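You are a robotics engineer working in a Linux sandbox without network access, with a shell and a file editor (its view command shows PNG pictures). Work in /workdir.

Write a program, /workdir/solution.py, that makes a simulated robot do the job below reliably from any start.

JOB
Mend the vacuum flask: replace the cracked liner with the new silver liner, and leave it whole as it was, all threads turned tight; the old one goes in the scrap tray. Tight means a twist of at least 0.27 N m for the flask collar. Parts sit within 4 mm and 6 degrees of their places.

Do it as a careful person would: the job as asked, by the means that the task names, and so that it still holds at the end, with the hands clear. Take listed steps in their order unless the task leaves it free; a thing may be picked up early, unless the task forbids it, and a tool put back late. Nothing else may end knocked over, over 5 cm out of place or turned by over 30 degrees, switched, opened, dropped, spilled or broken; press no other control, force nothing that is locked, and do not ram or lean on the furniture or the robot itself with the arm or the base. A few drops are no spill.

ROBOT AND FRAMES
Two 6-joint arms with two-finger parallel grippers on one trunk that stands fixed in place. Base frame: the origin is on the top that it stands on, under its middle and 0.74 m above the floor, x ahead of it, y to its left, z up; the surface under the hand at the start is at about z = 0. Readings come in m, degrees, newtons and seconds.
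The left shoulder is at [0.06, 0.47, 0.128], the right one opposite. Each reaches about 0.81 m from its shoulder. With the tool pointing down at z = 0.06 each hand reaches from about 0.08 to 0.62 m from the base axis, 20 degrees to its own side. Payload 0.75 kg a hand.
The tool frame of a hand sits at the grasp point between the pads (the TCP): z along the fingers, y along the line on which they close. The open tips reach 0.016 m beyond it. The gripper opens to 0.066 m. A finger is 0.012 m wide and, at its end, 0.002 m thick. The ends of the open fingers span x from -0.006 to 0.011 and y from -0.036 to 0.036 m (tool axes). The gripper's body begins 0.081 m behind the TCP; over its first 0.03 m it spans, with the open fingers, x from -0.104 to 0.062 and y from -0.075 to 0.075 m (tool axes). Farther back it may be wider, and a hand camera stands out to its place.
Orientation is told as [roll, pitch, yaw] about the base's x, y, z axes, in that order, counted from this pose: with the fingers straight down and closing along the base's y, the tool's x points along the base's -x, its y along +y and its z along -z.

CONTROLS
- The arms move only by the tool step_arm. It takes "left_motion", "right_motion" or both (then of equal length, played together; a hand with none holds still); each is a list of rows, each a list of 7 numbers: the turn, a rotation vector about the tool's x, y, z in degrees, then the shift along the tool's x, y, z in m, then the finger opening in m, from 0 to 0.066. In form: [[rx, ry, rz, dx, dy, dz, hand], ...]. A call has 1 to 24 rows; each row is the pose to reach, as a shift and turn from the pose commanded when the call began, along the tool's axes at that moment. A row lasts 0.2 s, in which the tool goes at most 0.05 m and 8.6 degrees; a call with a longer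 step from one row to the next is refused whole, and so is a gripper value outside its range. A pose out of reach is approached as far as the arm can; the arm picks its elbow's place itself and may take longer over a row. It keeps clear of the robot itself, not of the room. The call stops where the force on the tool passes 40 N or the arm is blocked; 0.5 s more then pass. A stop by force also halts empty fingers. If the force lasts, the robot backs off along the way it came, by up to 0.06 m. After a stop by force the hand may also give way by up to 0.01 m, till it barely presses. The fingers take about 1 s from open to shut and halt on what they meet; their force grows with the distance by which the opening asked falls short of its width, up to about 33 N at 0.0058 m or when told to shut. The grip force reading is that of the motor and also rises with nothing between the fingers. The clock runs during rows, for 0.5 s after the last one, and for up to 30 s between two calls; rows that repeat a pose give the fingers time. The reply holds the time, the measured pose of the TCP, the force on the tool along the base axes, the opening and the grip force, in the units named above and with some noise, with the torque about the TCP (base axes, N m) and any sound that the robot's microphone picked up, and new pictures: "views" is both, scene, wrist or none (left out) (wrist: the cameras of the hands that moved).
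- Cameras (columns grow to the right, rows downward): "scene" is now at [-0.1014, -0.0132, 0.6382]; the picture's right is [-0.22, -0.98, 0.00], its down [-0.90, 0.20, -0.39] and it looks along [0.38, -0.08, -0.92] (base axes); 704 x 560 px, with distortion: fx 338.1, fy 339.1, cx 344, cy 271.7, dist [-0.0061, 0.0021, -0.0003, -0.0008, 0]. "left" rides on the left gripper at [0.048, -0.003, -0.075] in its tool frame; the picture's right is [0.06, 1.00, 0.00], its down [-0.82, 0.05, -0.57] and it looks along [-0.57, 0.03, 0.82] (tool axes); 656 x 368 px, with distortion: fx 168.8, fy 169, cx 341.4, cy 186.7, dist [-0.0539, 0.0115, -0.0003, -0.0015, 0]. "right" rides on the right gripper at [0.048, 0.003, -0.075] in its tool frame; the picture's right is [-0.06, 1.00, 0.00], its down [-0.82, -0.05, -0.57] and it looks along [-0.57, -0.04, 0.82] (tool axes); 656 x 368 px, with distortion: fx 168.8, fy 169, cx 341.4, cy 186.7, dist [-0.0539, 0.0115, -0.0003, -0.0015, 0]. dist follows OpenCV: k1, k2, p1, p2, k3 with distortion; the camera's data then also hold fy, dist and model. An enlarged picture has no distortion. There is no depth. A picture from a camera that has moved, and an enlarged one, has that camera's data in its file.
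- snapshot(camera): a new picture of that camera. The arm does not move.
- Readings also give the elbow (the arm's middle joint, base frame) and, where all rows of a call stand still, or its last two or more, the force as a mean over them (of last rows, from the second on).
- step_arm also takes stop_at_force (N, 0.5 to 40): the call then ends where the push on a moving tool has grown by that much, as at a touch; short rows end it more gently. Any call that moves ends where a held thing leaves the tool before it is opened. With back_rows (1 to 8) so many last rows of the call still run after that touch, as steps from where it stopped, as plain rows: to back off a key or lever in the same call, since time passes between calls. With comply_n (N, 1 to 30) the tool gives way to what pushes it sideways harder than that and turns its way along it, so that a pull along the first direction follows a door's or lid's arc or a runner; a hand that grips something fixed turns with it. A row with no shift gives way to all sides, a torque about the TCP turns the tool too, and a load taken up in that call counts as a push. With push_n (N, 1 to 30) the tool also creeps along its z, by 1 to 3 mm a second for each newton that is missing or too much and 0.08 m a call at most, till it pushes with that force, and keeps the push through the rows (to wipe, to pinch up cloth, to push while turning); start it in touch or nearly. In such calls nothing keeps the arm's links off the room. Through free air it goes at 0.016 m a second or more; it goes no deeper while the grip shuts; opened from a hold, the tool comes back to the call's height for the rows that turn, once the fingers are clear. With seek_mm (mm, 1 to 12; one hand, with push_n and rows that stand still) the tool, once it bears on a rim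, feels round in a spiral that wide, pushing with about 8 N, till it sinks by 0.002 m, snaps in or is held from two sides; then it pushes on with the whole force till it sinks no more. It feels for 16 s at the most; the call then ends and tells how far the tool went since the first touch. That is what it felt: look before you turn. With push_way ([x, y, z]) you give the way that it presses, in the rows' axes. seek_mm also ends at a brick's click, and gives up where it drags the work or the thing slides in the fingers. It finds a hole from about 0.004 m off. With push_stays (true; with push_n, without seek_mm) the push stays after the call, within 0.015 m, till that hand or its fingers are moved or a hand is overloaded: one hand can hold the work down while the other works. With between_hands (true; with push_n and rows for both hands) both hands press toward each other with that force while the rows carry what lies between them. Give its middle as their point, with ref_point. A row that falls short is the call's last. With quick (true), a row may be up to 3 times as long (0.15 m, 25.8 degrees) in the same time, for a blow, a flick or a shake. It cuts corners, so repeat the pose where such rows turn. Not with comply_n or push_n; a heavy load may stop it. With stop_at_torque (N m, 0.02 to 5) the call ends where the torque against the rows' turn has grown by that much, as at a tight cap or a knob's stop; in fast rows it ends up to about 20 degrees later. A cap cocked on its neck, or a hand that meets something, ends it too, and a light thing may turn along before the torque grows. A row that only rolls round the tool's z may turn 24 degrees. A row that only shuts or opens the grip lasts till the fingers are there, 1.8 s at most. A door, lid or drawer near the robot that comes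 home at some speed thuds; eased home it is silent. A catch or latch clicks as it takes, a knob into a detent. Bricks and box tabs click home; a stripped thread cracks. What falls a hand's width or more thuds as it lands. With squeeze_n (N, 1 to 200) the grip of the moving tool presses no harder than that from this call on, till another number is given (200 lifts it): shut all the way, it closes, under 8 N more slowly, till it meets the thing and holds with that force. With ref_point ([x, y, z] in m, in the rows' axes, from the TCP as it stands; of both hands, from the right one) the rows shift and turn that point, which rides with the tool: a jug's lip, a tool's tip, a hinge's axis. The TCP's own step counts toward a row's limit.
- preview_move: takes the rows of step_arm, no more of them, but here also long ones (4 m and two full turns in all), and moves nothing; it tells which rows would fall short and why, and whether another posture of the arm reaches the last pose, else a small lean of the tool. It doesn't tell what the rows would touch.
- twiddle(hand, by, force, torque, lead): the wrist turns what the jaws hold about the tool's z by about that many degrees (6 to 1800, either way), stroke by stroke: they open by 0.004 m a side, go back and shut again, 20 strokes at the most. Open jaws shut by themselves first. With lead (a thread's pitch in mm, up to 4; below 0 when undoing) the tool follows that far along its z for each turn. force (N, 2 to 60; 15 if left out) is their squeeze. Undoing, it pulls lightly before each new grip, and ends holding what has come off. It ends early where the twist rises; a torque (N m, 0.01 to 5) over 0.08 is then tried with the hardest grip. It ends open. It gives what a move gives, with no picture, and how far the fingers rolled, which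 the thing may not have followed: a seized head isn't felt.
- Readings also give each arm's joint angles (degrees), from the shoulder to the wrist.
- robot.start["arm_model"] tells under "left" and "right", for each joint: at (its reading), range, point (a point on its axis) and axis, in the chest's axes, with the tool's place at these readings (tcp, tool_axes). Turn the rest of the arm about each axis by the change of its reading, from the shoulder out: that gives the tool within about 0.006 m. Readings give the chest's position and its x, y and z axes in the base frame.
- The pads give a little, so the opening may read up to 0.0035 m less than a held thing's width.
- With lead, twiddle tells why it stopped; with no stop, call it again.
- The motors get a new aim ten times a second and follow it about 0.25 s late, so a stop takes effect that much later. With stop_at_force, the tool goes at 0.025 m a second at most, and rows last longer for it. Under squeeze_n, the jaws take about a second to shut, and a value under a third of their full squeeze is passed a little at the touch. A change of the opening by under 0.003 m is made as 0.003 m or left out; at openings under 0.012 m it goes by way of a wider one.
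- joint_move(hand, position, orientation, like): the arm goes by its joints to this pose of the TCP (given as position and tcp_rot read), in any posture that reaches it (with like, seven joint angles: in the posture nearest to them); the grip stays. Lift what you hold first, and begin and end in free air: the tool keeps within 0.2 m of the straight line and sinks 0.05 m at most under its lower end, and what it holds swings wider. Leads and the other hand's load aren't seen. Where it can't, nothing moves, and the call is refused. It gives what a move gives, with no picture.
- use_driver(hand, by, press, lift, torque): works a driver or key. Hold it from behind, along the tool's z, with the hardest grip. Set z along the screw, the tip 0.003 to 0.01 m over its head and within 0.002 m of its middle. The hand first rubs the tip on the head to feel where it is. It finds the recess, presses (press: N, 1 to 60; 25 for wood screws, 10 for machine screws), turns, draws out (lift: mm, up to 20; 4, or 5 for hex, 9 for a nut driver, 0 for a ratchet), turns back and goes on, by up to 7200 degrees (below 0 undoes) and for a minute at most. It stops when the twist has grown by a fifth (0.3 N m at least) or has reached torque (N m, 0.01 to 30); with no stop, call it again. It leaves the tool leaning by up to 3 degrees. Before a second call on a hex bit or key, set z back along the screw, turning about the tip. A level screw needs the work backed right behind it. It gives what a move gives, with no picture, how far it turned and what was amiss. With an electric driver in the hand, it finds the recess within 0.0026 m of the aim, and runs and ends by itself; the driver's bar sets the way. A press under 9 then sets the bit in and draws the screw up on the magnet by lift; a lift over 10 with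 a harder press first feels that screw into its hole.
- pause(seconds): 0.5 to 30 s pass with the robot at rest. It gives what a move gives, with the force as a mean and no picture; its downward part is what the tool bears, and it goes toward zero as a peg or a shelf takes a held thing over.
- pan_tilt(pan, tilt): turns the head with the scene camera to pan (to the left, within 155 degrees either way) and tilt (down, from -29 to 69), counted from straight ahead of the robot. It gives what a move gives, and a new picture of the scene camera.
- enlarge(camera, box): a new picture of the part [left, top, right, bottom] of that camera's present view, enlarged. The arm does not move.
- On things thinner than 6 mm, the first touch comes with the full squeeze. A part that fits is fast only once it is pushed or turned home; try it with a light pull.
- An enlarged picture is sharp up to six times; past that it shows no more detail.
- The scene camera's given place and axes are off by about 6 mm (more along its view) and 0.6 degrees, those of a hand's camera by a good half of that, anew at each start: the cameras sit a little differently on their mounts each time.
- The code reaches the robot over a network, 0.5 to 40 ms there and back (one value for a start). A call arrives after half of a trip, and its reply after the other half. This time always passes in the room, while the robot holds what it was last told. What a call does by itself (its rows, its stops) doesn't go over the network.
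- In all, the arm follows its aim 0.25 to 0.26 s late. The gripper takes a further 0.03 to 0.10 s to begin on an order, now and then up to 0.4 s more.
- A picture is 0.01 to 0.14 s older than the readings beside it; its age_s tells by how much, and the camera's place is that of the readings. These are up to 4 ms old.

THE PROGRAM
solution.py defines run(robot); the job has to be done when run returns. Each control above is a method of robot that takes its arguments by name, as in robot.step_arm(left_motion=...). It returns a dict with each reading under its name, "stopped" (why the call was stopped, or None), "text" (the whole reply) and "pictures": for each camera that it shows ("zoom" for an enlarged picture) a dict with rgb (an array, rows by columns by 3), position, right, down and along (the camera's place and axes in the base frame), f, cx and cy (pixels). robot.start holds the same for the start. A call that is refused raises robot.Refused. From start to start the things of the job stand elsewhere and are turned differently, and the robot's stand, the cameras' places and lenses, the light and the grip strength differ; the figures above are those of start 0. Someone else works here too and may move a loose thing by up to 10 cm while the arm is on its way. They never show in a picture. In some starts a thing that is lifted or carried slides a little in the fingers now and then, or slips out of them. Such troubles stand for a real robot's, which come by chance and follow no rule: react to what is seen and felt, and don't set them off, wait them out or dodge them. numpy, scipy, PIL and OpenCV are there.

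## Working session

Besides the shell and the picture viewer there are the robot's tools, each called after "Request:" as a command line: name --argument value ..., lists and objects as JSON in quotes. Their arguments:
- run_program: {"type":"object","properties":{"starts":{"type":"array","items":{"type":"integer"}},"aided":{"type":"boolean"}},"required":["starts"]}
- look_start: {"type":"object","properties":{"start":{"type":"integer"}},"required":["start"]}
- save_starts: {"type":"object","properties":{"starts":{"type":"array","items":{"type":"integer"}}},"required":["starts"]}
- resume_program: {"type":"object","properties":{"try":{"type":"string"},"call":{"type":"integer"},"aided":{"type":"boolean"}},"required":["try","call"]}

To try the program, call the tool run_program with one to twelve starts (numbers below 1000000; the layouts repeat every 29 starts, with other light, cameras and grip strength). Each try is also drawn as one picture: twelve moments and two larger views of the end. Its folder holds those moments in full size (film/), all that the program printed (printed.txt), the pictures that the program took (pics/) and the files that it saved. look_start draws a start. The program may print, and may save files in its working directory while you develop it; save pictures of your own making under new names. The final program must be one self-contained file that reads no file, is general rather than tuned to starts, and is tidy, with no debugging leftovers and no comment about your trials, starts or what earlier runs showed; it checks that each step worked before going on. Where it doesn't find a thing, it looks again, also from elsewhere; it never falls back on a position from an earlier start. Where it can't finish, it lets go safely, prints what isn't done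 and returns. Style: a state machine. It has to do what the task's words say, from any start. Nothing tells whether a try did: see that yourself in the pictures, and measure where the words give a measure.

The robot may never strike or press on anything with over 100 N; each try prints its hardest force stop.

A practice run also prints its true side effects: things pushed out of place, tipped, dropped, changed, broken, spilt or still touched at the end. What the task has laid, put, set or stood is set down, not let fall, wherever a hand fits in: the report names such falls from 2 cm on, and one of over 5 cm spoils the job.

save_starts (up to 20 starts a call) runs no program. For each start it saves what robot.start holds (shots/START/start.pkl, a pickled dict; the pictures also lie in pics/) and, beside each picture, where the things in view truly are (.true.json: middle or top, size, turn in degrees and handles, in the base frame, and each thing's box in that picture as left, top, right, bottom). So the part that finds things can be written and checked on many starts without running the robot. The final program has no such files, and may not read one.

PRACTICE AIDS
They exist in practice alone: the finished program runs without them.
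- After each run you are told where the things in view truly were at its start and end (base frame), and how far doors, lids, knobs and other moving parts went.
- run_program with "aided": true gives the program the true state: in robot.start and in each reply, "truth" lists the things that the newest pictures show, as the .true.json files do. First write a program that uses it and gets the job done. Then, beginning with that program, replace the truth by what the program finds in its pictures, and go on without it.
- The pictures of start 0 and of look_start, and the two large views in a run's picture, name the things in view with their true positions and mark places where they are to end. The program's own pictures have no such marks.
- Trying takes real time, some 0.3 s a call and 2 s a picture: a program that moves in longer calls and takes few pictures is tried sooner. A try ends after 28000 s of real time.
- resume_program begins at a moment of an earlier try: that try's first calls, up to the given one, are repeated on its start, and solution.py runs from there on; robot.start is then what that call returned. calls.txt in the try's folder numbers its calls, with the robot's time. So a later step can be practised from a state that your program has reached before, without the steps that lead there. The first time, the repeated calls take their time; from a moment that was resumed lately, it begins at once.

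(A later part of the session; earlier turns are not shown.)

View /workdir/dev/a.png

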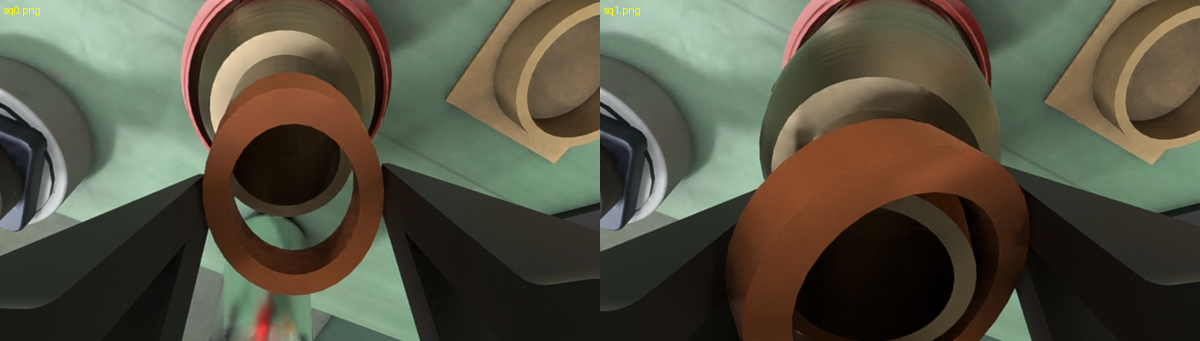

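```bash
cd /workdir && wc -l src/* && cat src/00_head* src/10_geometry* src/20_vision* src/25_fingers* src/30_parts*
```

```text
   18 src/00_head.py
   91 src/10_geometry.py
  371 src/20_vision.py
   41 src/25_fingers.py
   46 src/30_parts.py
   94 src/40_linkage.py
   73 src/45_room.py
  193 src/50_survey.py
  357 src/60_arm.py
  133 src/65_hand.py
   99 src/70_plan.py
  450 src/80_job.py
 1966 total
"""Mend a vacuum flask: swap its cracked liner for the new one and build it up again.

One arm (the worker, on the side away from the scrap tray) handles the parts from above;
the other (the steadier) holds the casing by its handle.  The arms' readings are only
roughly true, so every grasp and every fit is aimed by matching the outlines of the round
parts in the pictures.  Lengths are in metres and angles in degrees.
"""
from collections import namedtuple
from copy import copy
from enum import Enum
from functools import lru_cache, partial

import cv2
import numpy as np
from scipy import ndimage
from scipy.optimize import least_squares
from scipy.spatial.transform import Rotation


# --------------------------------------------------------------------------------------
# Geometry
# --------------------------------------------------------------------------------------

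UP = np.array([0.0, 0.0, 1.0])
FINGERS_DOWN = np.diag([-1.0, 1.0, -1.0])


def norm(v):
    return float(np.linalg.norm(v))


def unit(v):
    v = np.asarray(v, float)
    return v / np.maximum(np.linalg.norm(v, axis=-1, keepdims=True), 1e-12)


def turn(rotvec):
    """Rotation matrix of a rotation vector in degrees."""
    return Rotation.from_rotvec(np.asarray(rotvec, float), degrees=True).as_matrix()


def rotvec_of(matrix):
    return Rotation.from_matrix(matrix).as_rotvec(degrees=True)


def wrap(angle):
    return (angle + 180.0) % 360.0 - 180.0


def bearing(v):
    return np.degrees(np.arctan2(v[..., 1], v[..., 0]))


def heading(angle):
    a = np.radians(angle)
    return np.stack([np.cos(a), np.sin(a), 0 * a], -1)


def at_height(p, z):
    return np.array([p[0], p[1], z], float)


def angle_between(a, b):
    return float(np.degrees(np.arctan2(norm(np.cross(a, b)), np.dot(a, b))))


def swing(a, b):
    """The shortest rotation that takes direction a to direction b."""
    return turn(unit(np.cross(a, b)) * angle_between(a, b))


def about(axis, angles):
    """Rotation matrices about coordinate axis 1 (y) or 2 (z)."""
    i, j = (axis + 1) % 3, (axis + 2) % 3
    a = np.radians(angles)
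    matrices = np.zeros(np.shape(a) + (3, 3))
    matrices[..., axis, axis] = 1
    matrices[..., i, i] = matrices[..., j, j] = np.cos(a)
    matrices[..., j, i], matrices[..., i, j] = np.sin(a), -np.sin(a)
    return matrices


def tool_axes(yaw, lean=0.0):
    """Tool axes with the fingers leaning from straight down toward the bearing yaw."""
    return about(2, yaw) @ about(1, -lean) @ FINGERS_DOWN


def lattice(*axes):
    return np.stack(np.meshgrid(*axes, indexing="ij"), -1).reshape(-1, len(axes))


def least(costs):
    """The index of an array's lowest entry."""
    return np.unravel_index(np.argmin(costs), np.shape(costs))


class Pose(namedtuple("Pose", "foot axis")):
    """Place of a round part: the middle of its underside and the way its axis points."""

    def at(self, height):
        return self.foot + self.axis * height

    def raised(self, height):
        return Pose(self.at(height), self.axis)

    @property
    def tilt(self):
        return angle_between(self.axis, UP)


# --------------------------------------------------------------------------------------
# Pictures and the outlines of round parts
# --------------------------------------------------------------------------------------

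# Ranges of log(red / green) and of log(blue / green), and the least brightness.
COLOURS = {
    "red": ((0.42, 4.0), (-0.38, 0.40), 22),
    "cream": ((-0.12, 0.20), (-0.36, 0.0), 50),
    "cork": ((0.12, 0.42), (-0.65, -0.25), 28),
    "orange": ((0.42, 1.0), (-0.90, -0.36), 28),
    "tarnish": ((-0.08, 0.55), (-0.60, -0.12), 20),
}


def chroma(rgb):
    logs = np.log(rgb + 4.0)
    return np.stack([logs[..., 0] - logs[..., 1], logs[..., 2] - logs[..., 1]], -1)


class View:
    """A picture together with the camera that took it."""

    def __init__(self, picture):
        self.rgb = np.asarray(picture["rgb"], np.float32)
        self.height, self.width = self.rgb.shape[:2]
        self.origin = np.asarray(picture["position"], float)
        u, _, vt = np.linalg.svd(np.array([picture[k] for k in ("right", "down", "along")], float))
        self.axes = u @ vt
        self.f = np.array([picture["f"], picture.get("fy", picture["f"])], float)
        self.centre = np.array([picture["cx"], picture["cy"]], float)
        self.dist = np.asarray(picture.get("dist", np.zeros(5)), float)
        self.cast = np.zeros(2)
        self.grain = 1.3
        self.hidden = np.zeros((self.height, self.width), np.float32)
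        self._made = {}

    def carried_to(self, position, axes):
        """The same picture with its camera's place counted from the frame that has this pose."""
        view = copy(self)
        view.origin, view.axes = position + axes @ self.origin, self.axes @ axes.T
        return view

    def seen_from(self, position, axes):
        """The same picture with its camera's place given in the frame that has this pose."""
        return self.carried_to(-position @ axes, axes.T)

    def stretched(self, middle, way, factor):
        """The same picture, of a space that is stretched along one way: a squashed ring is round in it."""
        view, stretch = copy(self), np.eye(3) + (factor - 1) * np.outer(way, way)
        view.origin, view.axes = middle + stretch @ (self.origin - middle), self.axes @ np.linalg.inv(stretch)
        return view

    def depth(self, points):
        return (np.asarray(points) - self.origin) @ self.axes[2]

    def project(self, points):
        c = (np.asarray(points) - self.origin) @ self.axes.T
        z = np.maximum(c[..., 2], 1e-3)
        x, y = c[..., 0] / z, c[..., 1] / z
        k1, k2, p1, p2, k3 = self.dist
        r2 = np.minimum(x * x + y * y, 9.0)
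        radial = 1 + r2 * (k1 + r2 * (k2 + r2 * k3))
        xd = x * radial + 2 * p1 * x * y + p2 * (r2 + 2 * x * x)
        yd = y * radial + p1 * (r2 + 2 * y * y) + 2 * p2 * x * y
        return np.stack([xd, yd], -1) * self.f + self.centre

    def rays(self, pixels):
        pixels = np.asarray(pixels, float)
        flat = ((pixels - self.centre) / self.f).reshape(-1, 1, 2)
        flat = cv2.undistortPoints(flat, np.eye(3), self.dist).reshape(pixels.shape)
        return unit(np.concatenate([flat, np.ones(flat.shape[:-1] + (1,))], -1) @ self.axes)

    def on_level(self, pixels, z):
        """Where the pixels' rays meet the level plane at height z."""
        rays = self.rays(pixels)
        return self.origin + rays * ((z - self.origin[2]) / np.minimum(rays[..., 2:], -1e-3))

    def shows(self, pixels, margin=0.0):
        u, v = pixels[..., 0], pixels[..., 1]
        inside = (u >= margin) & (v >= margin) & (u <= self.width - 1 - margin) & (v <= self.height - 1 - margin)
        return inside & (sample(self.hidden, pixels) < 0.5)

    def hide(self, points):
        """Leave out the part of the picture that a convex body with these corners covers."""
        pixels = np.clip(self.project(points), -5000, 5000).astype(np.int32)
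        cv2.fillConvexPoly(self.hidden, cv2.convexHull(pixels), 1.0)

    def _once(self, key, make):
        if key not in self._made:
            self._made[key] = make()
        return self._made[key]

    def blurred(self, sigma):
        sigma = round(float(sigma), 1)
        return self._once(sigma, lambda: cv2.GaussianBlur(self.rgb, (0, 0), sigma))

    def sample(self, pixels, sigma=1.0):
        return sample(self.blurred(sigma), pixels)

    def colour_map(self, colour):
        return self._once(("colour", colour), lambda: self.likeness(self.blurred(1.0), colour).astype(np.float32))

    def edge_map(self, sigma):
        """Thin edges as (cos, sin) of twice their direction, spread sigma pixels wide; faint ones count too."""
< truncated lines 281-369 >
... - here))]
        facing = [np.sum(n * (eye - points), -1) > 0 for n in normals]
        weights = np.where(facing[0] & facing[1], crease, 1.0) * (facing[0] | facing[1])
        return points, np.cross(UP, radial), unit(normals[0] + normals[1]), weights

    @staticmethod
    def _sides(low, high, eye, spacing):
        slope = unit(high - low)
        cosine = (low[0] + (eye[2] - low[1]) * slope[0] / slope[1]) / max(np.hypot(eye[0], eye[1]), 1e-6)
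        count = max(1, int(norm(high - low) / spacing)) if abs(cosine) < 0.98 else 0
        a = np.arctan2(eye[1], eye[0]) + np.repeat([-1, 1], count) * np.arccos(np.clip(cosine, -1, 1))
        radial = np.stack([np.cos(a), np.sin(a), 0 * a], -1)
        along = low + (high - low) * (np.tile(np.arange(count), 2)[:, None] + 0.5) / max(count, 1)
        return (radial * along[:, :1] + UP * along[:, 1:], radial * slope[0] + UP * slope[1],
                radial * slope[1] - UP * slope[0], np.ones(len(a)))


Outline = namedtuple("Outline", "points pixels normals weights colours")
Fit = namedtuple("Fit", "pose support score")
BLURS = (14.0, 10.0, 7.0, 5.0, 3.5, 2.4, 1.6)


def outline_in(view, shape, pose, blockers=(), spacing=0.002, whole=False):
    """A shape's outline in a view, less what other shapes hide and, unless whole, what is out of sight."""
    frame = swing(UP, pose.axis)
    points, tangents, outward, weights, colours = shape.outline((view.origin - pose.foot) @ frame, spacing)
    points, tangents, outward = points @ frame.T + pose.foot, tangents @ frame.T, outward @ frame.T
    pixels = view.project(points)
    along = unit(view.project(points + tangents * 1e-4) - pixels)
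    normals = along[:, ::-1] * [1, -1]
    normals *= np.where(np.sum(normals * (view.project(points + outward * 1e-4) - pixels), -1) < 0, -1, 1)[:, None]
    keep = (whole | view.shows(pixels, 4)) & (view.depth(points) > 0.02)
    for other, place in blockers:
        frame = swing(UP, place.axis)
        keep &= ~other.hides((points - outward * 0.001 - place.foot) @ frame, (view.origin - place.foot) @ frame)
    return Outline(points[keep], pixels[keep], normals[keep], weights[keep], colours[keep])


def edge_strength(view, inner, outer, colours):
    """How much a step from the inner to the outer colour looks like a part's edge."""
    step = np.log(inner + 10.0) - np.log(outer + 10.0)
    grey = step.mean(-1)
    contrast = np.sqrt(grey ** 2 + 2.0 * np.sum((step - grey[..., None]) ** 2, -1))
    strength = contrast / (contrast + 0.2)
    for colour in set(colours):
        rows = colours == colour
        strength[rows] *= view.likeness(inner[rows], colour)
    return strength


def agreement(view, line, pixels, sigma):
    """How well an outline, moved to these pixels (one set or many), lies on edges of its own colour."""
    nx, ny = line.normals.T
    along = np.sum(sample(view.edge_map(sigma), pixels) * np.stack([nx * nx - ny * ny, 2 * nx * ny], -1), -1)
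    along = np.clip(along, -0.3, 1.0) * view.shows(pixels)
    for colour in set(line.colours) - {None}:
        rows = line.colours == colour
        along[..., rows] *= sample(view.colour_map(colour), pixels[..., rows, :] - line.normals[rows] * (sigma + 2))
    return along @ line.weights / line.weights.sum()


def outline_slopes(view, line, pivot, frame):
    """Pixels that each outline point moves outward per metre along the frame's axes and per radian about its x, y."""
    moves = [np.broadcast_to(d, line.points.shape) for d in frame.T]
    moves += [np.cross(d, line.points - pivot) for d in frame.T[:2]]
    return np.stack([np.sum((view.project(line.points + m * 1e-4) - line.pixels) * line.normals, -1) / 1e-4
                     for m in moves], -1)


def moved(pose, pivot, frame, change):
    rotation = turn(np.degrees(frame[:, :2] @ change[3:]))
    return Pose(pivot + rotation @ (pose.foot - pivot) + frame @ change[:3], rotation @ pose.axis)


def peaks_of(scores, count):
    """Flat indices of the highest local maxima of an array."""
    tops = np.flatnonzero(scores == ndimage.maximum_filter(scores, 3, mode="nearest"))
    return tops[np.argsort(-scores.flat[tops])[:count]]


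def likely_poses(view, shape, guess, reach, rise, blockers):
    """The best matches among shifts of the guess, and the blur in pixels at which they were judged."""
    line = outline_in(view, shape, guess, blockers, spacing=shape.radius / 7)
    if len(line.points) < 8:
        return [], 0
    middle = line.points.mean(0)
    depth = view.depth(middle)
    sigma = min(BLURS, key=lambda blur: abs(np.log(blur * depth / view.f[0] / max(reach / 20, 0.0008))))
    step = 1.3 * sigma * depth / view.f[0]
    sideways, deep = (np.arange(-np.round(span / size), np.round(span / size) + 1) * size
                      for span, size in ((reach, step), (rise, 0.7 * step * depth / shape.radius)))
    shifts = np.stack(np.meshgrid(sideways, sideways, deep), -1)
    shifts = shifts @ swing(UP, unit(view.origin - middle)).T
    scores = np.array([agreement(view, line, view.project(line.points + row[..., None, :]), sigma) for row in shifts])
    return [Pose(guess.foot + shifts.reshape(-1, 3)[i], guess.axis) for i in peaks_of(scores, 10)], sigma


def home_in(view, shape, pose, guess, leeway, sigma, blockers):
    """Improve a pose by random trials against ever sharper edges; gives it with its score."""
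    frame, dice, score = swing(UP, guess.axis), np.random.default_rng(0), 0.0
    for blur in [b for b in BLURS if b <= sigma * 1.5]:
        line = outline_in(view, shape, pose, blockers, spacing=shape.radius / 10)
        if len(line.points) < 12:
            return 0.0, pose
        pivot = line.points.mean(0)
        slopes = outline_slopes(view, line, pivot, frame) / blur
        root = np.linalg.cholesky(np.linalg.inv(slopes.T @ slopes / len(slopes) + np.diag(4 / leeway ** 2)))
        strayed, change = straying(pose, guess, pivot, frame), np.zeros(5)
        for size in (1.0, 0.7, 0.4):
            trials = change + size * np.vstack([np.zeros(5), dice.normal(size=(90, 5))]) @ root.T
            points = (line.points + (trials[:, :3] @ frame.T)[:, None]
                      + np.cross((trials[:, 3:] @ frame.T[:2])[:, None], line.points - pivot))
            scores = (agreement(view, line, view.project(points), blur)
                      - 0.01 * np.sum(((strayed + trials) / leeway) ** 2, -1))
            change, score = trials[np.argmax(scores)], scores.max()
        pose = moved(pose, pivot, frame, change)
    return score, pose


def straying(pose, guess, pivot, frame):
    height = np.dot(pivot - pose.foot, pose.axis)
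    return np.concatenate([(pose.at(height) - guess.at(height)) @ frame, np.cross(guess.axis, pose.axis) @ frame[:, :2]])


def find_edges(view, line, span, blur):
    """For each outline point, the offset along its normal to the best edge, and its strength."""
    offsets = np.arange(-np.ceil(span) - 1, np.ceil(span) + 1.25, 0.5)
    along = line.normals[:, ::-1] * [1, -1]

    def strip(shift):
        pixels = line.pixels[:, None] + line.normals[:, None] * (offsets + shift)[:, None]
        return sum(view.sample(pixels + along[:, None] * s * blur, blur * 0.7) for s in (-1.5, 0, 1.5)) / 3

    slope = np.linalg.norm(strip(-0.75) - strip(0.75), axis=-1)
    peaks = (slope[:, 1:-1] >= slope[:, :-2]) & (slope[:, 1:-1] > slope[:, 2:])
    strength = edge_strength(view, strip(-2.2 * blur), strip(2.2 * blur), line.colours)[:, 1:-1]
    strength *= peaks * slope[:, 1:-1] / np.maximum(ndimage.maximum_filter1d(slope, int(8 * blur) | 1)[:, 1:-1], 1e-6)
    best = np.argmax(strength * np.exp(-0.5 * (offsets[1:-1] / span) ** 2), 1)
    rows = np.arange(len(best))
    left, mid, right = (slope[rows, best + k] for k in range(3))
    nudge = np.clip(0.5 * (left - right) / np.minimum(left - 2 * mid + right, -1e-6), -0.5, 0.5)
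    return offsets[best + 1] + 0.5 * nudge, strength[rows, best]


def fit_shape(view, shape, guess, reach=0.01, lean=3.0, rise=0.01, blockers=()):
    """Fit a shape's pose to a picture.

    The guess may be off by reach sideways, by about lean degrees in tilt and by about rise
    along its axis.  support tells which share of the outline found an edge.
    """
    leeway = np.array([reach, reach, rise, np.radians(lean), np.radians(lean)])
    starts, sigma = likely_poses(view, shape, guess, np.hypot(reach, rise), 1.5 * rise, blockers)
    frame = swing(UP, guess.axis)

    def best_of(poses, blur):
        return max((home_in(view, shape, start, guess, leeway, blur, blockers) for start in poses),
                   key=lambda found: found[0], default=(0.0, guess))

    score, pose = best_of(starts, sigma)
    tilts = [np.radians(lean) * heading(a)[:2] for a in range(0, 360, 60)] + [np.zeros(2)]
    score, pose = best_of([moved(pose, pose.at(shape.top), frame, np.r_[0, 0, 0, t]) for t in tilts], min(sigma, 3.5))
    for window in (0.0015, 0.001, 0.0007, 0.0007):
        line = outline_in(view, shape, pose, blockers, spacing=min(0.002, shape.radius / 14))
        if score <= 0 or len(line.points) < 12:
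            return Fit(guess, 0.0, 0.0)
        pivot = line.points.mean(0)
        scale = view.f[0] / view.depth(pivot)
        span = max(window * scale, 1.5)
        offsets, strength = find_edges(view, line, span, max(1.0, 0.00022 * scale))
        slopes = outline_slopes(view, line, pivot, frame)
        prior, change = np.diag(1 / leeway ** 2), np.zeros(5)
        for limit in (1.5, 1.0, 0.7, 0.5):
            near = np.maximum(1 - ((offsets - slopes @ change) / max(limit * span, 1.5)) ** 2, 0) ** 2
            weights = line.weights * strength * near / max(0.0006 * scale, 1.0) ** 2
            change = np.linalg.solve(slopes.T @ (slopes * weights[:, None]) + prior,
                                     slopes.T @ (weights * offsets) - prior @ straying(pose, guess, pivot, frame))
        pose = moved(pose, pivot, frame, change)
    return Fit(pose, float(np.sum(line.weights * (strength > 0.25) * (near > 0.2)) / line.weights.sum()), float(score))
def climb(score, start, steps, count, rounds):
    """Maximise score over ever finer grids; the first has count steps to each side of start."""
    best, steps = np.array(start, float), np.array(steps, float)
    for level in range(rounds):
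        marks = [np.arange(-n, n + 1) for n in (count if level == 0 else np.minimum(count, 2))]
        trials = best + np.stack(np.meshgrid(*marks), -1).reshape(-1, len(best)) * steps
        values = np.concatenate([score(part, level) for part in np.array_split(trials, len(trials) // 3000 + 1)])
        best, steps = trials[np.argmax(values)], steps / 2
    return best, float(values.max())


# Outline of a fingertip as the hand camera sees it: tool axes, y counted from the pad's face.
FINGERTIP = np.array([[11.7, 4.6, 4.0], [8.4, 1.4, 16.0], [8.4, 0.0, 16.0], [-1.5, 0.0, 16.0], [-3.4, 0.0, 4.0]]) / 1000


def hide_fingers(view, position, axes, gap):
    section = np.array([[10.5, -1.0, 17.5], [-3.5, -1.0, 17.5], [10.5, 3.5, 17.5], [25.0, 18.0, -35.0],
                        [20.0, -1.0, -35.0], [-12.0, -1.0, -35.0], [-12.0, 18.0, -35.0]]) / 1000
    for side in (1, -1):
        view.hide((section + [0, gap / 2, 0]) * [1, side, 1] @ axes.T + position)


def find_camera_offset(view, gap):
    """From a view in tool axes: where the camera sits off its stated place, and how clearly that shows."""
    corners = np.array([(FINGERTIP + [0, gap / 2, 0]) * [1, side, 1] for side in (1, -1)])
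    shares = np.linspace(0.15, 0.85, 7)[:, None]
    starts, ends = corners[:, :-1, None], corners[:, 1:, None]
    points = (starts + (ends - starts) * shares).reshape(-1, 3)
    along = unit(view.project(ends) - view.project(starts))
    outward = along[..., ::-1] * [-1, 1] * np.array([1, -1])[:, None, None, None]
    outward = np.repeat(outward.reshape(-1, 2), len(shares), 0)

    def score(offsets, level):
        width = max(5.0 / 2 ** level, 1.2)
        pixels = view.project(points - offsets[:, None])
        inner, outer = (view.sample(pixels + outward * width * s, width * 0.7)[..., 1] for s in (-1, 1))
        return np.mean(np.clip((outer - inner) / (outer + inner + 10), -0.1, 0.2), -1)

    return climb(score, np.zeros(3), [0.001, 0.001, 0.002], (9, 8, 6), 5)




# --------------------------------------------------------------------------------------
# The flask's parts
# --------------------------------------------------------------------------------------

def in_mm(colour, *corners):
    return colour, [(c[0] / 1000, c[1] / 1000, *c[2:]) for c in corners]


def liner_shape(colour, ledge):
    return Shape(in_mm(colour, (0, 0), (22, 0, 0.2), (29.1, 3.6, 0.2), (32, 14, 0), (32, 117, 0), (30.2, 130, 0),
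                       (24.6, 142, ledge), (18, 142), (18, 176, 0.5), (14.3, 176, 0.5), (14.3, 146), (0, 146)))


CASING_SHAPE = Shape(in_mm("cream", (0, 0), (41, 0, 0.3), (41, 6, 0.2), (0, 6)),
                     in_mm("red", (0, 6), (40.1, 6), (40.1, 123, 0.3), (36.6, 123), (36.6, 135, 0.3),
                           (35, 135, 0.3), (35, 12), (0, 12)))
COLLAR_SHAPE = Shape(in_mm("cream", (38, 0), (41.7, 0, 0.3), (41.7, 14, 0.3), (30, 47.3, 0.3), (24.3, 47.3),
                           (24.3, 67, 0.3), (19.2, 67, 0.3), (19.2, 44), (26.5, 44), (38, 12)))
CUP_SHAPE = Shape(in_mm("red", (25.5, 0), (28.8, 0, 0.3), (28.8, 46.4, 0.3), (0, 47), (0, 44), (25.5, 44)))
CORK_SHAPE = Shape(in_mm("cork", (0, 0), (12, 0, 0.3), (13.5, 16), (17.5, 16, 0.3), (17.5, 35, 0.3), (0, 36)))
SEAL_SHAPE = Shape(in_mm("orange", (18.55, 0, 0.3), (25.35, 0, 0.3), (25.35, 12, 0.3), (18.55, 12, 0.3)))

# seat: height of the part's underside in the flask; touch: height over its underside at which the pads
# hold it; aside: where its axis lies on the pads; width: the fingers' gap on it; close: the gap asked for;
# depth: how far it has to rise to come clear of the flask.
Part = namedtuple("Part", "name shape seat touch aside width close depth")
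CASING = Part("casing", CASING_SHAPE, 0.0, None, None, None, None, None)
OLD_LINER = Part("cracked liner", liner_shape("tarnish", 0.3), 0.012, 0.158, 0.002, 0.0355, 0.0, 0.123)
NEW_LINER = Part("new liner", liner_shape(None, 1.0), 0.012, 0.158, 0.002, 0.0355, 0.0, 0.123)
SEAL = Part("seal", SEAL_SHAPE, 0.154, 0.0125, 0.002, 0.049, 0.049, 0.034)
COLLAR = Part("collar", COLLAR_SHAPE, 0.123, 0.060, 0.0003, 0.0485, 0.0, 0.065)
CORK = Part("cork", CORK_SHAPE, 0.172, 0.030, 0.002, 0.033, 0.0, 0.018)
CUP = Part("cup", CUP_SHAPE, 0.170, 0.031, 0.002, 0.057, 0.0, 0.038)
TOP_PARTS = [SEAL, COLLAR, CORK, CUP]
THREAD_PITCH, THREAD_LENGTH = 0.004, 0.008


@lru_cache(maxsize=None)
def stacked(*parts):
    """The shape of these parts as they sit in the flask."""
    return Shape(*[piece for part in parts for piece in part.shape.raised(part.seat).pieces])


FLASK = CUP._replace(name="flask", shape=stacked(CASING, COLLAR, CUP), seat=0.0, touch=CUP.seat + CUP.touch)
```

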